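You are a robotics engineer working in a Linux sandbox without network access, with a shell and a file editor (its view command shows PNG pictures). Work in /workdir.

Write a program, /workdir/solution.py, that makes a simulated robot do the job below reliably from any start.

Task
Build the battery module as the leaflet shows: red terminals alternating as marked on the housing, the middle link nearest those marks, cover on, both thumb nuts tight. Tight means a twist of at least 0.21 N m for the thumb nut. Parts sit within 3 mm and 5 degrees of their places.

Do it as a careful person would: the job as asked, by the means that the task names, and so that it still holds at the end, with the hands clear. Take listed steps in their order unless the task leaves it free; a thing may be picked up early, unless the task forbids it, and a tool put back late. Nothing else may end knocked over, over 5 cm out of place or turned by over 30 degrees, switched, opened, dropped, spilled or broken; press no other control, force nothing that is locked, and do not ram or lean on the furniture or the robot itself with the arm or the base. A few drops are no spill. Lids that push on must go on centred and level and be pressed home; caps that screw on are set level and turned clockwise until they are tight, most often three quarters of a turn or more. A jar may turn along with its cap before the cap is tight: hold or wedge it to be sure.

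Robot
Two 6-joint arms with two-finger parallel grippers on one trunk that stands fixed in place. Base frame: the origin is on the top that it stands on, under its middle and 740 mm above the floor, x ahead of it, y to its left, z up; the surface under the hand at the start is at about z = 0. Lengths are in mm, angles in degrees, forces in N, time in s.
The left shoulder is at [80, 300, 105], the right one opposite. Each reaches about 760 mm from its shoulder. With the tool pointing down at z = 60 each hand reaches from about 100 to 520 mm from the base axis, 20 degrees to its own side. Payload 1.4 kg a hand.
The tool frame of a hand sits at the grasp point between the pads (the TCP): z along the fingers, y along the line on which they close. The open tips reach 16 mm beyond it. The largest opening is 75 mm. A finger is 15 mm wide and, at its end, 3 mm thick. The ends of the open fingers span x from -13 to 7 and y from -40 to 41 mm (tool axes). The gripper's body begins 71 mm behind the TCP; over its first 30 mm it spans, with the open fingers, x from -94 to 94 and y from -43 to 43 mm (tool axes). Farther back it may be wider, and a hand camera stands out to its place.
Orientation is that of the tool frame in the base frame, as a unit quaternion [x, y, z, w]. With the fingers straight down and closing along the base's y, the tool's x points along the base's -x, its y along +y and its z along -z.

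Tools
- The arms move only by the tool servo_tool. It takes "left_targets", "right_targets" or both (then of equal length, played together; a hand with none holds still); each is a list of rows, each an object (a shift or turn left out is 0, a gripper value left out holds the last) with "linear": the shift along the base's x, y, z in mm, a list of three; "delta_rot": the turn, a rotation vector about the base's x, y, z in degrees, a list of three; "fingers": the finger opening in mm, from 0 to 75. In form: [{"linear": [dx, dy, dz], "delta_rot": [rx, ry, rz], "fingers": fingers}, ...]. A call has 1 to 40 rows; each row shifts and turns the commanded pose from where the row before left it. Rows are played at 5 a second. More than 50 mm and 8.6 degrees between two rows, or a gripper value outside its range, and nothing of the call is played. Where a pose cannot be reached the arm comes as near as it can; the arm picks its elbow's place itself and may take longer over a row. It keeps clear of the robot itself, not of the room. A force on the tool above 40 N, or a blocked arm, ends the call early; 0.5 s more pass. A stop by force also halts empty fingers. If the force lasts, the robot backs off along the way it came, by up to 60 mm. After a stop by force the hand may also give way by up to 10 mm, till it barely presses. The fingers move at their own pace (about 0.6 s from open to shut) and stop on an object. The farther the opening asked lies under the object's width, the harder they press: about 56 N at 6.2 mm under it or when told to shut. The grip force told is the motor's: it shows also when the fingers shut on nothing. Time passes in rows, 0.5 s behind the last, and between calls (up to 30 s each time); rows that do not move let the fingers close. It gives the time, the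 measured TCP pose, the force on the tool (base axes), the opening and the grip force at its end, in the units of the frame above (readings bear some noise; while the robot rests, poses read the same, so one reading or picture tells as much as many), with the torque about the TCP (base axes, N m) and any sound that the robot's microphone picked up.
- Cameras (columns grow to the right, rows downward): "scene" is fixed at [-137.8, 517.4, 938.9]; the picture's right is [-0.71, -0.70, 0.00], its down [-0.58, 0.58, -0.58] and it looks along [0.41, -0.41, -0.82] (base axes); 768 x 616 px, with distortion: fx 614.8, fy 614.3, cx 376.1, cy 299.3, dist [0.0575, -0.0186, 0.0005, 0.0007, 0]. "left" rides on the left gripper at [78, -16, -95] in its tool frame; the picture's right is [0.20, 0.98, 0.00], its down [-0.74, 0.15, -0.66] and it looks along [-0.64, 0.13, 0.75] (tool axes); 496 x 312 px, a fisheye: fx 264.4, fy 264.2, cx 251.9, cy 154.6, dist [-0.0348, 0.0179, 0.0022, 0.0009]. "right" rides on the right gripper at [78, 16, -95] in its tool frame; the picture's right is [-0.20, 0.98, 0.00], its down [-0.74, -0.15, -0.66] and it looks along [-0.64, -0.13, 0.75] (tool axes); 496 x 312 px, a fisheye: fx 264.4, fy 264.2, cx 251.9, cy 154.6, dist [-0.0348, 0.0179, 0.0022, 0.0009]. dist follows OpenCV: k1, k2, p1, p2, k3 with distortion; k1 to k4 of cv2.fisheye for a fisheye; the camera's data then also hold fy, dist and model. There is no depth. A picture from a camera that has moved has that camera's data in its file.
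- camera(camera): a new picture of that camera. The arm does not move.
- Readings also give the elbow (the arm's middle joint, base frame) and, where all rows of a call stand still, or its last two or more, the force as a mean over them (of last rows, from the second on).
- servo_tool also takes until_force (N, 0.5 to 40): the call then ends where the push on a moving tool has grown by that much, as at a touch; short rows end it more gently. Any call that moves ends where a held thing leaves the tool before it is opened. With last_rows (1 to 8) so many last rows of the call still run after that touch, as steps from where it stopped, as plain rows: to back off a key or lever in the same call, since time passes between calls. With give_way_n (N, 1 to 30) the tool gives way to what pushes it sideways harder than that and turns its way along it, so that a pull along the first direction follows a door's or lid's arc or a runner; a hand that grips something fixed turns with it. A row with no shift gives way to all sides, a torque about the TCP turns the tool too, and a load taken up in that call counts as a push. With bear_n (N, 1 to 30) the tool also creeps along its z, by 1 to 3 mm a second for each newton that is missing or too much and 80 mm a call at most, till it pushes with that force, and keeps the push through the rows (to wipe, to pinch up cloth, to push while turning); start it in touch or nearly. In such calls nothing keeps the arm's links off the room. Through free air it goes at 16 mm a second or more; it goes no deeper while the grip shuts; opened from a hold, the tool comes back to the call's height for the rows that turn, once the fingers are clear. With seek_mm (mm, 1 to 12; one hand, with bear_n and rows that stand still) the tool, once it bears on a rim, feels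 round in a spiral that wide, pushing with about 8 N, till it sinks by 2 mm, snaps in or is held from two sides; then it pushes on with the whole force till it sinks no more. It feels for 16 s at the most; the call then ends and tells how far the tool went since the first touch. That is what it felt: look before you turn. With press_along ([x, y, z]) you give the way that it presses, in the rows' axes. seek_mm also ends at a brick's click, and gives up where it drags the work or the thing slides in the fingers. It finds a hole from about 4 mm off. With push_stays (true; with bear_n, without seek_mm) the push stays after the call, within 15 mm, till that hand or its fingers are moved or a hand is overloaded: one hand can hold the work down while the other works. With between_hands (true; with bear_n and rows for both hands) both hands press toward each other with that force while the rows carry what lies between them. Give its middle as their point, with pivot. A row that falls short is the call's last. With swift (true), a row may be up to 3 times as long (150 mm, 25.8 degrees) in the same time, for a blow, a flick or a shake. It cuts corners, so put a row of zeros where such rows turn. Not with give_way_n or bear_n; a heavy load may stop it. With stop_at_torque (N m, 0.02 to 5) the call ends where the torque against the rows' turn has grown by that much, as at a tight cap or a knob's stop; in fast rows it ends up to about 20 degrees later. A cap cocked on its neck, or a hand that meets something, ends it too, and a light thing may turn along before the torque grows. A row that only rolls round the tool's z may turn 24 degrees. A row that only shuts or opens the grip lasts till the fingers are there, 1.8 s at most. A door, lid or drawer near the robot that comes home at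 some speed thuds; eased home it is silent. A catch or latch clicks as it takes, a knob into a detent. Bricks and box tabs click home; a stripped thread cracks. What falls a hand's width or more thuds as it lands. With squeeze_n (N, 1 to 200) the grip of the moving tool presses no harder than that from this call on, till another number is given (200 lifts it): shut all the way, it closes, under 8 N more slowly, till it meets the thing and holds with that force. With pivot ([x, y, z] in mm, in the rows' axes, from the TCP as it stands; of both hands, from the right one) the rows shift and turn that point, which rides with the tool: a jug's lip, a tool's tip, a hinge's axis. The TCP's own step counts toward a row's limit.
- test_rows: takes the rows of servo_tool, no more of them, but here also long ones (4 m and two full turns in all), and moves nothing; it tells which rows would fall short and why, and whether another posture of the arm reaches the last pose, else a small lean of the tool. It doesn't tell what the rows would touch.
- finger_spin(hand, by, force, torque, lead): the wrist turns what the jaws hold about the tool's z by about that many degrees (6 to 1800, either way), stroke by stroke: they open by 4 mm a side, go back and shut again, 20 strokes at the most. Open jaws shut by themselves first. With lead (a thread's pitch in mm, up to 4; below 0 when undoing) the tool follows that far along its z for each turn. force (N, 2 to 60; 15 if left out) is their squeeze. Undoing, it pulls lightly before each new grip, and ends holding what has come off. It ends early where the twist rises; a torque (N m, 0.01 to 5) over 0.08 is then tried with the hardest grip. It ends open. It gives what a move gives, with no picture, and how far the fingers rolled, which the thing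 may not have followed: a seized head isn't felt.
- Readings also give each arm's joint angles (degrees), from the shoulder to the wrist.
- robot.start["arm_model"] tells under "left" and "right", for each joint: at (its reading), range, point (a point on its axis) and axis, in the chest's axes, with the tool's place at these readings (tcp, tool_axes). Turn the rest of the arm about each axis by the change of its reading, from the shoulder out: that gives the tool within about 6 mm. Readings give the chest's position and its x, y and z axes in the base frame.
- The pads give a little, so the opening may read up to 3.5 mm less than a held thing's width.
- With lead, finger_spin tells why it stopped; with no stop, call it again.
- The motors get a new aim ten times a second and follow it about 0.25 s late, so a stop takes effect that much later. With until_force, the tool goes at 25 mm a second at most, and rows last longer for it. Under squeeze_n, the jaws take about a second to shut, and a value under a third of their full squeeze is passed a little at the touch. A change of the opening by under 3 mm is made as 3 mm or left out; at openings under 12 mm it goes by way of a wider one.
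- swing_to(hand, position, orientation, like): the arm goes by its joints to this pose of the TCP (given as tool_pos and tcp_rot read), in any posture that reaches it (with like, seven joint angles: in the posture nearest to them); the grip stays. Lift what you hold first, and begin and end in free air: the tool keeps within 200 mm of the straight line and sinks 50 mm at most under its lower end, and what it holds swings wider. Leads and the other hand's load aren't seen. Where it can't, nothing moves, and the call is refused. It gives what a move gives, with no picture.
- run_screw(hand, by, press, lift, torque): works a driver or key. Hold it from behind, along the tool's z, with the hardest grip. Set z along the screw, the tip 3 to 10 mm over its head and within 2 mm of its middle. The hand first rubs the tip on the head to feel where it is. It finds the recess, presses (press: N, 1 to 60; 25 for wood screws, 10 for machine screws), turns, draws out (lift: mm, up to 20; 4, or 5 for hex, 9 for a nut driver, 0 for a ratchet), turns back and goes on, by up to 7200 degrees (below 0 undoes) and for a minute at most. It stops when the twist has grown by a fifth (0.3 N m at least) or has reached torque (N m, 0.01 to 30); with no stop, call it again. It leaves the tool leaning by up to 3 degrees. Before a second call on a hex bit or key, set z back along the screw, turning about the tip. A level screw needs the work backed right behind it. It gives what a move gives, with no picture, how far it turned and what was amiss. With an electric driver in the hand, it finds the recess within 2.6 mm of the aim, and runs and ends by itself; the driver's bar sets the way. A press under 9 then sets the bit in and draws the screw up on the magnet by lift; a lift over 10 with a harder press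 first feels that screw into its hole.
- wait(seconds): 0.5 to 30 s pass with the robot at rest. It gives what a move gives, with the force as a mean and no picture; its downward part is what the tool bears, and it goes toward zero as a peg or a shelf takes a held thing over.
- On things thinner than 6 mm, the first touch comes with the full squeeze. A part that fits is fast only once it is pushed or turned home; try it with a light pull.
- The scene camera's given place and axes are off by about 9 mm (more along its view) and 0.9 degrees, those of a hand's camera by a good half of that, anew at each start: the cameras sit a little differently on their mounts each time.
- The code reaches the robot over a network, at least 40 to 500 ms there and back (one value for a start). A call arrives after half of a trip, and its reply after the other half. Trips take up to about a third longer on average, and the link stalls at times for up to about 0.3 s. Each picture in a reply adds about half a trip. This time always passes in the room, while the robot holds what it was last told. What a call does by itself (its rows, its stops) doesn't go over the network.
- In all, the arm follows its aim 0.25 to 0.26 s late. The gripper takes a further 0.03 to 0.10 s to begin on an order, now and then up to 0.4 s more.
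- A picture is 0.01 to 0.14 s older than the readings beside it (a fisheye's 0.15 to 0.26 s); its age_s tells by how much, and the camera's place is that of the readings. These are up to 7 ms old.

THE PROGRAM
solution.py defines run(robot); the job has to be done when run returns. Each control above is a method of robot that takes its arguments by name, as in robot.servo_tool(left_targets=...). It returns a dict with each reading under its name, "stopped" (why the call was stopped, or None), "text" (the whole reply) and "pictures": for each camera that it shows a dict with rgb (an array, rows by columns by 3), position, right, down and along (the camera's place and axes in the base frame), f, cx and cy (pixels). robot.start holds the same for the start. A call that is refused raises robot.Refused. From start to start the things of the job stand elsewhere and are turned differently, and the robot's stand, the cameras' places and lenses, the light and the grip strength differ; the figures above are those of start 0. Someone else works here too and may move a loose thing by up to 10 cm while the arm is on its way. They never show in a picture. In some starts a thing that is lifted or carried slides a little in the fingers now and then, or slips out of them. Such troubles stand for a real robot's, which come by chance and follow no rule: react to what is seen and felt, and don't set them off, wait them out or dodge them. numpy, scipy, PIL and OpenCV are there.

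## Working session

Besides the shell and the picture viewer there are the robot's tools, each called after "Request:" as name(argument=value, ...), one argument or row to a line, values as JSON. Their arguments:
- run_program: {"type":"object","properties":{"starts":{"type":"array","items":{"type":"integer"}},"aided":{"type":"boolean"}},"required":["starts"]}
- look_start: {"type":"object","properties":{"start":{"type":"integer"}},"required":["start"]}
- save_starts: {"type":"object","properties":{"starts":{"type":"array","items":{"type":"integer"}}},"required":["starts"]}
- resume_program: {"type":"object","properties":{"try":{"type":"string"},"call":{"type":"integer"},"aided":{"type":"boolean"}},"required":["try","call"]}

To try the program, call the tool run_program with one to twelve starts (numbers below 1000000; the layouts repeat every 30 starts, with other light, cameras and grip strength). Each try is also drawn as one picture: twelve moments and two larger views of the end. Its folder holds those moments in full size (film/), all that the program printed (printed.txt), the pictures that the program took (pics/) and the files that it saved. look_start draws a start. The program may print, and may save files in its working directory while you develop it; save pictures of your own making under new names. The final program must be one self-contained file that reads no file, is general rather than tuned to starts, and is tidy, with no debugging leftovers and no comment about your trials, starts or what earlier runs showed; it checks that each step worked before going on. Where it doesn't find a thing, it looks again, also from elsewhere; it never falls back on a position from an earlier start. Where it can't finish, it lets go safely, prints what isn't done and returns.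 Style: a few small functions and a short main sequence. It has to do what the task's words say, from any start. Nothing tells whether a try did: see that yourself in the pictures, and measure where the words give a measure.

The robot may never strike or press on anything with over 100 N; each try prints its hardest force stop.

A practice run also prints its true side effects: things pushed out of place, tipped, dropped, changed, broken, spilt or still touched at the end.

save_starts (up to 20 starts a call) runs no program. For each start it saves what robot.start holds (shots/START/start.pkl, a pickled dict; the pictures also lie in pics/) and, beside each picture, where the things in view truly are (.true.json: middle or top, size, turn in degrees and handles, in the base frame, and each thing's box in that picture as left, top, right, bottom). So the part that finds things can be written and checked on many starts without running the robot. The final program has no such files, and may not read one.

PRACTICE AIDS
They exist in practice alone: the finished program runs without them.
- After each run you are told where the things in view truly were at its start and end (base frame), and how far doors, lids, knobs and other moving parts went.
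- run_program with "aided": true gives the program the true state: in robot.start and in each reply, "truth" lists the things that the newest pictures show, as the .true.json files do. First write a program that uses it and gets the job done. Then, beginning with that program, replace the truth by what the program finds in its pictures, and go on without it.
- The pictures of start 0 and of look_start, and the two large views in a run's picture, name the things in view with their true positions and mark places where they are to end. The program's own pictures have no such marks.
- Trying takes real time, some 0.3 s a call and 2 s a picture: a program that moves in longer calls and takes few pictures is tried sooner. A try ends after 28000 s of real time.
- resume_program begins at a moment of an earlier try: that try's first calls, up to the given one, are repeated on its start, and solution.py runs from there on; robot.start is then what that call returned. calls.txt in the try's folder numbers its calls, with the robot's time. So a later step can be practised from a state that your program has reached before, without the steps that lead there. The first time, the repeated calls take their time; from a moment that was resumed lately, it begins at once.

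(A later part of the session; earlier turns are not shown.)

```bash
cd /workdir; cut -c1-200 runs/018_start26/notes.txt | sed 's/\[\]//g'
```

```text
[4 c1267 r16] stroke 1 [-0.6 1.1 -1.9 -0.7 0.3 -99 ] 0.09 27.30
[8 c1280 r30] stroke 2 [0 1 0.9 0.1 0 -99 ] 0.09 26.90
[12 c1294 r45] stroke 3 [-0.9 1.2 0.7 0 0 -98.7] 0.15 25.60
[16 c1307 r61] stroke 4 [-2 1.3 -0.1 -0.1 0.3 -98.8] 0.12 25.60
[20 c1321 r77] stroke 5 [-2.7 1.1 -0.1 -0.3 0.3 -99.1] 0.11 25.60
[24 c1333 r90] stroke 6 [-0.8 1.2 0.6 0.2 0.2 -99 ] 0.12 26.20
[28 c1348 r107] stroke 7 [-0.8 1.1 1.2 0.4 0.3 -99.3] 0.20 25.50
[32 c1359 r118] stop stopped in row 4 (right hand): the torque grew by the amount asked; the commanded pose is now the measured one
[32 c1359 r118] stroke 8 [-0.9 -2.6 -0.9 -0.2 -1.1 -14.8] -0.06 26.00
[36 c1366 r125] step 0 [-0.5 -1.4 -0.2 0.7 1.1 -0.2] 0.32 26.40
[37 c1367 r127] step 3 [-0.5 -1.1 -0.1 0.7 0.9 -3.1] 0.20 26.10
[38 c1368 r129] step 6 [-0.7 -1.2 -0.1 0.6 0.9 -6.8] 0.03 25.60
[39 c1370 r131] step 9 [-1 -1.8 -0.1 0.5 0.8 -9.3] 0.20 25.30
[40 c1371 r133] step 12 [-0.5 -1.8 -0.2 0.7 0.5 -10.8] 0.48 25.10
[40 c1371 r133] TIGHT 0.36
[41 c1371 r135] tight [-0.5 -1.8 0.7 0.7 0.5 -10.8] M [0.08, -0.06, 0.48] 25.10 54.80 [(145.0, -49.0)] 
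[43 c1372 r138] more [-0.4 -2.1 0.7 0.6 0.4 -11.5] M [0.11, -0.18, 0.43] 25.10 55.30 [(145.0, -50.0)] 
[45 c1374 r141] more [-0.8 -1.8 0.8 0.8 0.2 -14.3] M [0.12, -0.02, 0.58] 25.00 55.50 [(145.0, -52.0)] 
[47 c1375 r144] more [-0.3 -2.3 0.7 0.6 0.1 -16.6] M [0.07, -0.17, 0.66] 25.00 54.90 [(145.0, -54.0)] 
[49 c1377 r148] more [-0.5 -2.1 0.9 0.3 0.1 -19.4] M [-0.09, 0.1, 0.73] 25.10 55.10 [(145.0, -56.0)] 
[51 c1378 r151] more [-0.6 -2.1 0.8 0.2 0.1 -21.9] M [0.03, -0.06, 0.73] 25.10 54.60 [(145.0, -59.0)] 
[53 c1379 r153] more [-0.3 -2.5 0.7 0.1 0 -24.7] M [0.01, -0.19, 0.79] 25.10 55.30 [(145.0, -61.0)] 
[55 c1381 r156] more [-0.4 -2.3 0.7 0 0.1 -27.4] M [0.0, -0.18, 0.83] 25.10 54.90 [(145.0, -64.0)] 
[57 c1382 r160] more [-0.4 -2.6 0.8 -0.1 0.1 -30 ] M [0.04, -0.12, 0.85] 25.10 55.00 [(145.0, -66.0)] 
[59 c1384 r163] more [-0.7 -2.3 0.7 -0.4 0.1 -32.9] M [0.08, -0.09, 0.97] 25.10 55.30 [(145.0, -69.0)] 
[61 c1385 r165] more [-0.6 -2.5 0.6 -0.5 0 -35.6] M [0.05, -0.08, 1.0] 25.20 54.70 [(145.0, -71.0)] 
[63 c1386 r168] more [-1 -2.4 0.7 -0.7 0 -38.3] M [0.14, -0.09, 1.06] 25.20 54.90 [(145.0, -73.0)] 
[65 c1388 r172] more [-0.9 -2.6 0.8 -0.8 -0.2 -41.1] M [0.17, -0.23, 1.11] 25.30 54.70 [(145.0, -75.0)] 
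[67 c1392 r175] checkpoint
[67 c1392 r176] MOVE nut left (15,0,26) 0 -6.06 [346.4 230 0 0 0 -1 ] [374.4 93 137.5 0 0 59.5] True
[70 c1401 r183] locate nut (26.72,41) [-3.3 -2.7 0 0 0 5.3] [0.1 -0.8 0.4 0.1 0 0 ]
[72 c1405 r187] locate nut (31.41,46) [0.5 0.7 0 0 0 -8.1] [0.1 -0.6 0.3 0 0 0 ]
[75 c1414 r191] gripped 26.90 55.00 [0.7 0.1 -0.5 -0.1 0.2 0 ]
[81 c1432 r213] measure nut [(29, 38), (41, 63), (10, 11), (90, 105)] [2.1 -2.1 -1.3 2.8 2.8 0 ] [3.2 -2 -1.8 -0.2 -0.1 0 ] [1.1 -0.1 0.6 0.1 -0.2 -0.2] [1.1 -0.8 -0.3 -0.2 -0.1 -0.1]
[81 c1432 r213] miss [-0.1 0.04 -1.84 -0.48 0.75 -0.52]
[84 c1445 r226] tap 0 [0.1 0.1 14.8 0.1 0 0 ] [0 0 0 0 0 0.]
[85 c1448 r231] lowered -1 [0.6 0.9 5.9 -0.8 -0.2 0.1] [0.6 0.9 2.6]
[87 c1455 r243] lowered 16.90 [-1.3 -0.6 6.2 -0.1 1.6 -0.5] [0.7 -1.2 -7.4]
[88 c1458 r247] lowered 5.90 [-0.7 -1.2 5.6 0 0.6 0 ] [3.4 -2 1 ]
[92 c1471 r262] stroke 1 [-1.7 -0.6 2.8 -0.5 -0.1 -99.2] 0.08 25.50
[96 c1485 r276] stroke 2 [-0.4 0.6 1.9 0.1 0 -99.4] 0.10 25.40
[100 c1500 r291] stroke 3 [-1.6 -0.3 3.1 -0.4 -0.2 -99.8] 0.07 25.40
[104 c1514 r307] stroke 4 [-1.1 -0.1 3.4 -0.1 -0.1 -99.2] 0.12 25.40
[108 c1527 r318] stroke 5 [0 0.8 2.4 0.5 0.1 -99.2] 0.07 25.40
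[112 c1541 r332] stroke 6 [-1.2 0.3 2.7 -0.2 0 -99.5] 0.13 25.40
[116 c1555 r347] stroke 7 [0.6 1.1 1.7 0.2 0.1 -99.2] 0.12 25.40
[120 c1569 r364] stroke 8 [-1.8 -0.8 3.3 -0.4 -0.1 -99.8] 0.09 25.40
[124 c1582 r376] stroke 9 [-1 0.2 2.9 -0.1 -0.2 -99.4] 0.14 25.50
[128 c1596 r390] stroke 10 [-1.1 -0.1 4 0.1 0 -99.4] 0.12 25.40
[132 c1610 r403] stroke 11 [-1.2 -0.2 2.3 0.1 0.3 -99.6] 0.08 25.40
[136 c1624 r419] stroke 12 [-2.1 -0.9 4 -0.3 -0.2 -99.7] 0.11 25.40
[140 c1638 r434] stroke 13 [-2.4 -1 4.6 -0.4 -0.1 -100.2] 0.10 26.10
[144 c1652 r448] stroke 14 [-2.1 -0.9 2.9 -0.2 0.4 -99.6] 0.08 27.10
[148 c1665 r464] stroke 15 [-2.9 -1.4 3.5 -0.7 0.3 -99.5] 0.11 27.30
[152 c1679 r479] stroke 16 [-3.4 -1.9 5.1 -0.6 0.1 -99.8] 0.09 26.30
[156 c1689 r488] stop stopped in row 4 (left hand): the torque grew by the amount asked; the commanded pose is now the measured one
[156 c1689 r488] stroke 17 [2.7 -2.4 6 -1.1 -0.7 -8.4] -0.12 25.50
[160 c1695 r495] step 0 [2.3 0.3 1.6 0.2 -1.1 -0.1] 0.11 26.30
[161 c1696 r497] step 3 [2.3 0.2 1.5 0.1 -1.2 -2.9] 0.16 26.30
[162 c1698 r499] step 6 [2.7 0 1.3 0.1 -1.1 -5.6] 0.11 26.30
[163 c1699 r501] step 9 [2.2 0 1.3 0 -1.2 -8.4] 0.12 26.20
[164 c1700 r504] step 12 [2.3 -0.3 1.3 -0.1 -1.1 -11.7] 0.16 26.20
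[165 c1701 r506] step 15 [2.2 -0.6 1.6 0 -1.1 -14.7] 0.14 26.20
[166 c1702 r509] step 18 [2.1 -0.7 1.5 0.1 -1 -17.4] 0.17 26.20
[167 c1704 r511] step 21 [2.1 -0.7 1.7 0 -1 -21 ] 0.13 26.20
[168 c1705 r514] step 24 [1.8 -0.9 1.5 0 -1.1 -23.8] 0.11 26.20
[169 c1706 r516] step 27 [1.7 -0.9 1.5 0.2 -0.8 -26.5] 0.17 26.10
[170 c1707 r519] step 30 [1.7 -1 1.3 0.1 -0.9 -29.6] 0.15 26.10
[171 c1709 r522] step 33 [1.7 -1.1 1.2 0.3 -0.7 -32.6] 0.13 26.10
[172 c1710 r524] step 36 [1.4 -1.1 1.3 0.3 -0.8 -35.4] 0.13 26.10
[173 c1711 r527] step 39 [1.1 -1.2 1.4 0.3 -0.7 -38.4] 0.13 26.00
[174 c1712 r529] step 42 [0.9 -1.1 1.2 0.5 -0.7 -41.3] 0.14 26.00
[175 c1714 r532] step 45 [1 -1.1 1.1 0.6 -0.7 -44.6] 0.13 26.00
[176 c1715 r535] step 48 [0.9 -1.1 1 0.6 -0.6 -47.7] 0.13 26.00
[177 c1716 r537] step 51 [0.8 -1.2 1.2 0.6 -0.6 -50.6] 0.17 26.00
[178 c1717 r540] step 54 [0.8 -1.2 1.1 0.5 -0.6 -53.8] 0.12 26.00
[179 c1718 r543] step 57 [0.4 -1.1 1.1 0.4 -0.6 -56.9] 0.11 26.00
[180 c1720 r546] step 60 [0.3 -1.2 0.9 0.3 -0.7 -59.9] 0.11 25.90
[181 c1721 r548] step 63 [0.1 -1.3 0.9 0.2 -0.9 -63 ] 0.14 25.90
[182 c1722 r551] step 66 [0.2 -1.4 0.7 0 -0.9 -65.9] 0.11 25.90
[183 c1724 r553] step 69 [0.1 -1.2 0.7 0.2 -0.9 -68.9] 0.12 25.90
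[184 c1725 r556] step 72 [-0.1 -1.1 0.8 -0.1 -1 -71.9] 0.14 25.70
[185 c1726 r558] step 75 [-0.2 -0.7 0.9 0.4 -0.9 -75 ] 0.10 25.40
[186 c1727 r561] step 78 [-0.2 -0.8 0.8 0.3 -0.9 -77.9] 0.13 25.30
[187 c1729 r564] step 81 [-0.3 -0.6 0.8 0.3 -1 -80.9] 0.12 25.30
[188 c1730 r567] step 84 [-0.5 -0.6 0.9 0.2 -1 -83.9] 0.14 25.30
[189 c1731 r569] step 87 [-0.6 -0.3 0.6 0.3 -0.9 -86.8] 0.14 25.30
[190 c1732 r572] step 90 [-0.6 -0.2 0.7 0.3 -0.9 -90 ] 0.14 25.30
[191 c1734 r575] step 93 [-0.6 -0.1 0.5 0.4 -0.9 -93 ] 0.13 25.30
[192 c1735 r578] step 96 [-0.7 0 0.5 0.5 -0.9 -96 ] 0.14 25.30
[196 c1749 r596] stroke 19 [-0.4 0.3 3.1 0.2 -0.9 -96.7] 0.11 25.50
[200 c1762 r612] stroke 20 [-0.4 0.1 2.8 0.2 -0.8 -97 ] 0.12 25.40
[204 c1776 r628] stroke 21 [0.1 0.8 2.1 0.3 -0.8 -96.9] 0.12 25.40
[208 c1790 r643] stroke 22 [-0.9 -0.1 3.5 0.2 -0.8 -97.3] 0.05 25.40
[212 c1805 r662] stroke 23 [-0.4 0.3 3.8 0 -0.8 -97.1] 0.07 25.40
[216 c1816 r673] stop stopped in row 10 (left hand): the torque grew by the amount asked; the commanded pose is now the measured one
[216 c1816 r673] stroke 24 [-0.5 0.7 4.4 0.4 -0.3 -48.1] -0.37 25.50
[220 c1824 r679] step 0 [2.2 0 4 -0.4 -0.8 0 ] 0.04 25.30
[221 c1825 r681] step 3 [2.5 -0.1 3.8 -0.6 -0.8 -1.8] 0.34 25.00
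[222 c1826 r683] step 6 [2.6 -0.4 3.6 -0.6 -0.6 -3.9] 0.43 24.90
[223 c1828 r685] step 9 [2.6 -0.6 3.6 -0.7 -0.6 -6.7] 0.55 24.90
[227 c1831 r691] measure nut [(30, 39), (28, 33), (16, 18), (98, 107)] [0 0 0 0 0 0.] [1.3 1.1 -0.9 0 0.3 0 ] [-0.1 -0.2 0.1 0 0 0 ] [-0.1 0.1 0.1 0 0 0 ]
[227 c1831 r691] placed 0.71 [1.3 1.1 -0.9 0 0.3 0 ]
[227 c1831 r691] checkpoint
```

View /workdir/runs/018_start26/film.png

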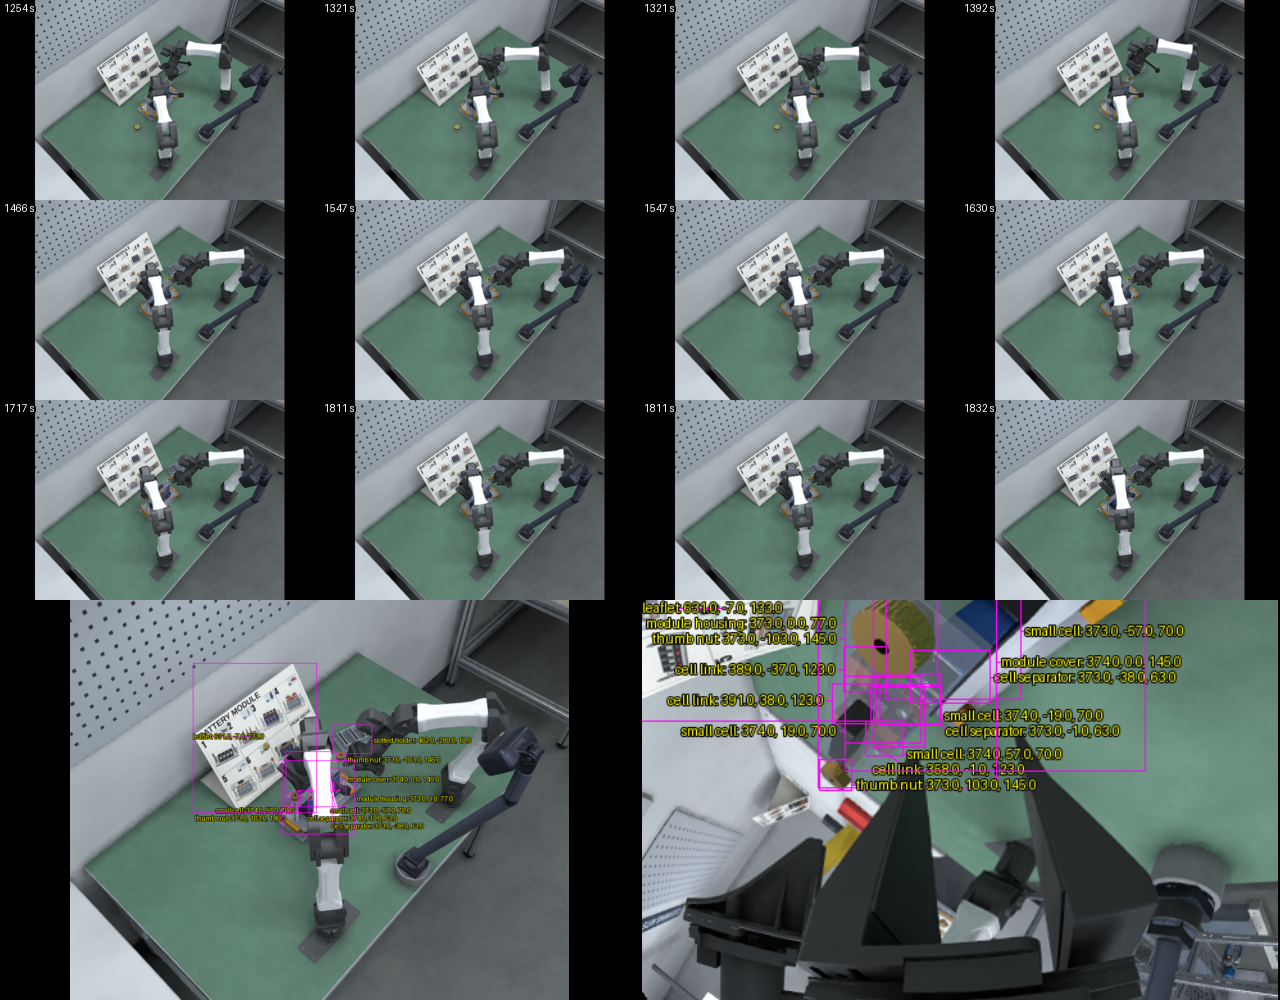

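```bash
cd /workdir; ls; ls src dev runs; wc -l src/*; cat src/a_frames.py src/b_shapes.py src/c_parts.py
```

```text
dev
pics
runs
shots
solution.py
src
start0
dev:
a.png
b.png
ba.py
build.py
cal1.pkl
cal2.pkl
cam.py
dims.json
dims2.json
dv.py
dv2.py
e1.py
ed.py
explib.py
fake.py
fing.py
geo.py
hba.pkl
hsv.pkl
hviews.pkl
kin.py
l0.png
l1.png
lay.py
m0.png
m1.png
m2.png
mont.py
nt.sh
o1.txt
o2.txt
off.py
rp.py
spy.py
t1.py
t10.py
t11.py
t12.py
t13.py
t14.py
t15.py
t16.py
t17.py
t18.py
t19.py
t2.py
t20.py
t21.py
t22.py
t23.py
t24.py
t25.py
t26.py
t27.py
t28.py
t29.py
t3.py
t4.py
t5.py
t6.py
t7.py
t8.py
t9.py
vis.py
x1.py
x2.py
x3.py
x4.py
x5.py

runs:
002_start1
004_start3
005_start3
006_start3
007_start0
007_start13
007_start20
007_start29
007_start6
007_start9
008_start13
009_start13
009_start16
010_start0
010_start20
010_start6
011_start13
011_start26
011_start3
012_start13
012_start26
012_start3
013_start3
014_start26
015_start26
016_start26
017_start26
018_start26

src:
a_frames.py
b_shapes.py
c_parts.py
d_view.py
e_arm.py
f_plan.py
g_find.py
h_bench.py
i_work.py
   80 src/a_frames.py
   75 src/b_shapes.py
   86 src/c_parts.py
  227 src/d_view.py
  184 src/e_arm.py
  155 src/f_plan.py
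  116 src/g_find.py
  212 src/h_bench.py
  229 src/i_work.py
 1364 total
"""Builds the battery module: separators, cells, links, cover, thumb nuts.

Every part has a solid model whose outline is fitted to the edges in the pictures. The housing
is the landmark that calibrates the arms. Lengths are in mm and angles in degrees.
"""
import contextlib
import copy
import functools
import itertools
from collections import namedtuple

import cv2
import numpy as np
from numpy.linalg import inv, norm
from scipy.spatial.transform import Rotation


class Trouble(Exception):
    """A step did not work."""


# ---------------------------------------------------------------- frames

def shift(x=0.0, y=0.0, z=0.0):
    pose = np.eye(4)
    pose[:3, 3] = x, y, z
    return pose


def turn(axis, degrees):
    """The turn about axis 0, 1 or 2; an array of angles gives an array of turns."""
    angle = np.radians(degrees)
    i, j = (axis + 1) % 3, (axis + 2) % 3
    pose = np.tile(np.eye(4), np.shape(angle) + (1, 1))
    pose[..., i, i] = pose[..., j, j] = np.cos(angle)
    pose[..., j, i] = np.sin(angle)
    pose[..., i, j] = -np.sin(angle)
    return pose


def frame(position, axes):
    pose = shift(*position)
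    pose[:3, :3] = axes
    return pose


def to_pose(step):
    """The pose for a step of six numbers: a shift and a rotation vector."""
    return frame(step[:3], Rotation.from_rotvec(step[3:], degrees=True).as_matrix())


def to_step(pose):
    spin = Rotation.from_matrix(pose[..., :3, :3]).as_rotvec(degrees=True)
    return np.concatenate([pose[..., :3, 3], spin], -1)


def carry(pose, points):
    """Points of a frame, seen from outside it; the pose may be an array of poses."""
    return np.asarray(points, float) @ pose[..., :3, :3].swapaxes(-1, -2) + pose[..., None, :3, 3]


def blend(first, second, share):
    """The pose that share of the way from the first to the second."""
    return first @ to_pose(share * to_step(inv(first) @ second))


def apart(first, second):
    """The distance and the angle between two poses."""
    step = to_step(inv(first) @ second)
    return np.array([norm(step[:3]), norm(step[3:])])


def yaw(pose):
    return np.degrees(np.arctan2(pose[1, 0], pose[0, 0]))


def unit(vectors):
    return vectors / (norm(vectors, axis=-1, keepdims=True) + 1e-12)


# ---------------------------------------------------------------- shapes

# OTHER stands for any colour; BULK is for rough shapes, whose outlines are not fitted.
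TABLE, STEEL, BLACK, AMBER, RED, BLUE, TAN, ORANGE, COPPER, BRASS, YELLOW, PAPER, OTHER, BULK = range(14)


def prism(corners, bottom, top, colour):
    return [(x, y, bottom) for x, y in corners], [(x, y, top) for x, y in corners], colour


def box(x, y, length, width, bottom, top, colour):
    signs = (-1, -1), (1, -1), (1, 1), (-1, 1)
    return prism([(x + i * length / 2, y + j * width / 2) for i, j in signs], bottom, top, colour)


def rod(x, y, radius, bottom, top, colour, sides=12):
    angles = np.arange(sides) * 2 * np.pi / sides
    return prism(np.c_[x + radius * np.cos(angles), y + radius * np.sin(angles)], bottom, top, colour)


class Model:
    """Convex solids, each given by its bottom ring, top ring and colour, with a margin to keep."""

    def __init__(self, solids, margin=0):
        self.margin = margin
        self.solids = [(np.array(low, float), np.array(high, float), colour) for low, high, colour in solids]
        normals, offsets, edges = [], [], []
        for low, high, _ in self.solids:
            low2, high2 = np.roll(low, -1, 0), np.roll(high, -1, 0)
            faces = np.vstack([np.cross(high2 - low, high - low2),
                               np.cross(low, low2).sum(0), np.cross(high, high2).sum(0)])
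            middles = np.vstack([(low + low2 + high + high2) / 4, low.mean(0), high.mean(0)])
            faces = unit(faces * ((middles - middles[-2:].mean(0)) * faces).sum(1, keepdims=True))
            normals.append(faces)
            offsets.append((faces * middles).sum(1))
            sides = faces[:-2]
            for edge in ((low, low2, sides, faces[-2]), (high, high2, sides, faces[-1]),
                         (low, high, sides, np.roll(sides, 1, 0))):
                edges.append(np.stack(np.broadcast_arrays(*edge), 1))
        self.first_face = np.cumsum([0] + [len(faces) for faces in normals[:-1]])
        self.normals, self.offsets, self.edges = np.vstack(normals), np.concatenate(offsets), np.vstack(edges)
        self.colours = np.array([colour for _, _, colour in solids])
        self.edge_colours = np.repeat(self.colours, [3 * len(low) for low, _, _ in solids])
        self.low, self.high = self.edges[:, 0].min(0), self.edges[:, 0].max(0)
        self.middle, self.radius = (self.low + self.high) / 2, norm(self.high - self.low) / 2

    def distance(self, points):
        """How far the points lie outside (negative: inside); near corners it errs on the low side."""
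        return np.maximum.reduceat(points @ self.normals.T - self.offsets, self.first_face, 1).min(1)

    def cast(self, pose, rays):
        """Depth and colour where rays from the origin first meet the model at this pose."""
        slopes = (rays @ pose[:3, :3] @ self.normals.T).astype(np.float32)
        slopes[slopes == 0] = 1e-9
        depths = (self.offsets - self.normals @ inv(pose)[:3, 3]).astype(np.float32) / slopes
        enter = np.maximum.reduceat(np.where(slopes < 0, depths, 0), self.first_face, 1)
        leave = np.minimum.reduceat(np.where(slopes > 0, depths, 1e5), self.first_face, 1)
        enter[enter >= leave] = np.inf
        return enter.min(1), self.colours[enter.argmin(1)]

    def skin(self):
        """Points all over the surface."""
        points, spacing = [], 9 + 1.3 * self.margin
        for low, high, _ in self.solids:
            quads = [(low[k - 1], low[k], high[k - 1], high[k]) for k in range(len(low))]
            quads += [ring[np.array([0, 1, 3, 2]) * len(ring) // 4] for ring in (low, high)]
            for a, b, c, d in quads:
                for t in np.linspace(0, 1, int(max(norm(c - a), norm(d - b)) / spacing) + 2):
                    start, end = a + t * (c - a), b + t * (d - b)
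                    points.append(np.linspace(start, end, int(norm(end - start) / spacing) + 2))
        points = np.vstack(points)
        return points[np.unique(np.round(points / (0.6 * spacing)), axis=0, return_index=True)[1]]


PITCH, FLOOR, RIM, POST, SHOULDER, STUD = 38.3, 16, 55.5, 102.5, 132.5, 148
CELL_TOP, TERMINAL, ROW, COVER_THICK = 98, 108, 16, 5
SLOTS = [shift(x, 0, 8) for x in (-42, 0, 42)]
BOTH = -1, 1
# The leaflet's steps, with the seats in the housing's frame; its marks are on the side of negative y.
SEATS = {
    'separator': [shift(k * PITCH, 0, FLOOR) for k in (-1, 0, 1)],
    'cell': [shift((k - 1.5) * PITCH, 0, FLOOR) @ turn(2, 180 * k) for k in range(4)],
    'link': [shift(k * PITCH, ROW if k else -ROW, FLOOR + CELL_TOP) for k in (-1, 0, 1)],
    'cover': [shift(0, 0, SHOULDER)],
    'nut': [shift(POST * i, 0, SHOULDER + COVER_THICK) for i in BOTH]}

MODELS = {
    'housing': Model(
        [box(0, 0, 287.4, 127.3, 0, 6, STEEL), box(0, 0, 240, 100, 6, FLOOR, STEEL)]
        + [box(100 * i, 57 * j, 28.7, 12, 6, 17, AMBER) for i in BOTH for j in BOTH]
        + [box(127.6 * i, 0, 12, 58.8, 6, 17, AMBER) for i in BOTH]
        + [box(0, 30.7 * j, 149, 3.5, FLOOR, RIM, BLACK) for j in BOTH]
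        + [box(72.8 * i, 0, 3.5, 64.8, FLOOR, RIM, BLACK) for i in BOTH]
        + [box(k * PITCH, 0, 11, 62, FLOOR, RIM - 2, BLACK) for k in (-1, 0, 1)]
        + [box(k * PITCH, -32.4, 28, .4, 22.8, 44.7, RED) for k in (-1.5, .5)]
        + [rod(POST * i, 0, 7.25, FLOOR, SHOULDER, STEEL, 6) for i in BOTH]
        + [rod(POST * i, 0, 3, SHOULDER, STUD, STEEL, 8) for i in BOTH]),
    'leaflet': Model(
        [([(-210, -95, 0), (210, -95, 0), (210, -88, 0), (-210, -88, 0)],
          [(-210, 56, 262), (210, 56, 262), (210, 63, 262), (-210, 63, 262)], PAPER),
         box(0, 4, 420, 184, 0, 3, BULK), box(0, 20, 300, 8, 0, 180, BULK)]),
    'holder': Model([box(0, 0, 123, 70, 0, 7.5, STEEL), box(0, 0, 99, 69, 7.5, 32, STEEL)]),
    'separator': Model([box(0, 0, 4, 55.4, 0, 93.7, TAN)]),
    'cell': Model(
        [box(0, 0, 25.6, 55.4, 0, 96, BLUE), box(0, 0, 24.5, 54, 96, 96.3, STEEL),
         box(0, -ROW, 21.3, 20.3, 96, CELL_TOP, RED), box(0, ROW, 21.3, 20.3, 96, CELL_TOP, BLACK)]
        + [rod(0, ROW * j, 3.5, CELL_TOP, TERMINAL, STEEL, 8) for j in BOTH]),
    'link': Model(
        [box(0, 0, 56, 17, 0, 2, COPPER), box(0, 0, 17.3, 16.5, 2, 16.5, ORANGE)]
        + [rod(19.1 * i, 0, 4.9, 1.9, 2.1, OTHER) for i in BOTH]),
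    'cover': Model(
        [box(0, 0, 232, 58, 4.5, COVER_THICK, OTHER), box(0, 0, 60, 12.4, COVER_THICK, 25, BLACK)]
        + [prism([(82 * i - 7.3, -7), (82 * i + 7.3, -7), (82 * i, 6.5)], 5, 5.1, YELLOW) for i in BOTH]),
    'nut': Model([rod(0, 0, 14.1, 5, 16, BRASS, 20), rod(0, 0, 6, 0, 5, BULK, 8), rod(0, 0, 3.1, 16, 16.1, BLACK, 8)]),
    'mast': Model([rod(0, 0, 50, 0, 70, BULK), rod(0, 0, 28, 70, 650, BULK, 8)]),
    'wall': Model([box(0, 100, 2000, 200, 0, 900, BULK)]),
}

# Cuts through a finger, from its tip: z, front and back x, inner and outer y beyond the gap.
FINGER_CUTS = [(14.2, 5.7, -5.5, .1, 2.9), (-1.6, 5.7, -19.6, .2, 5.5),
               (-15.1, 6.1, -32, 1.1, 8.1), (-51, 6.1, -64.3, 3.2, 23.1)]


def finger(sign):
    rings = [[(front, sign * inner, z), (front, sign * outer, z), (back, sign * outer, z), (back, sign * inner, z)]
             for z, front, back, inner, outer in FINGER_CUTS]
    solids = [(low, high, BLACK) for low, high in zip(rings, rings[1:])]
    return Model(solids + [box(-45, sign * 14, 103, 26, -68, -51, BULK)])


FINGERS = {sign: finger(sign) for sign in BOTH}
GRIPPER = Model([box(-42, 0, 94, 104, -95, -66, BULK), rod(-44, 0, 32, -170, -95, BULK, 8)], 6)
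CAMERA = Model([box(0, 0, 30, 30, -26, 4, BULK)], 4)
LINKS = [Model([solid], 15) for solid in (
    rod(0, 0, 55, -105, 40, BULK, 8), box(0, 0, 64, 84, -30, 295, BULK), box(-52, 0, 76, 70, -20, 275, BULK),
    box(0, 0, 64, 70, -25, 50, BULK), box(-32, 0, 126, 60, -30, 30, BULK))]


class Thing:
    """Something with a shape and a pose; once it is part of the module it also has a seat."""

    def __init__(self, kind, pose, model=None):
        self.kind, self.pose, self.model, self.seat = kind, pose, model or MODELS[kind], None


def joined(things):
    """The things as one rigid body, in the frame of the first."""
    slots = [inv(things[0].pose) @ thing.pose for thing in things]
    solids = [(carry(slot, low), carry(slot, high), colour)
              for thing, slot in zip(things, slots) for low, high, colour in thing.model.solids]
    return Thing(things[0].kind, things[0].pose, Model(solids))


def move_together(things, pose):
    """Moves the things as one rigid body, so that the first gets this pose."""
    change = pose @ inv(things[0].pose)
    for thing in things:
        thing.pose = change @ thing.pose
```

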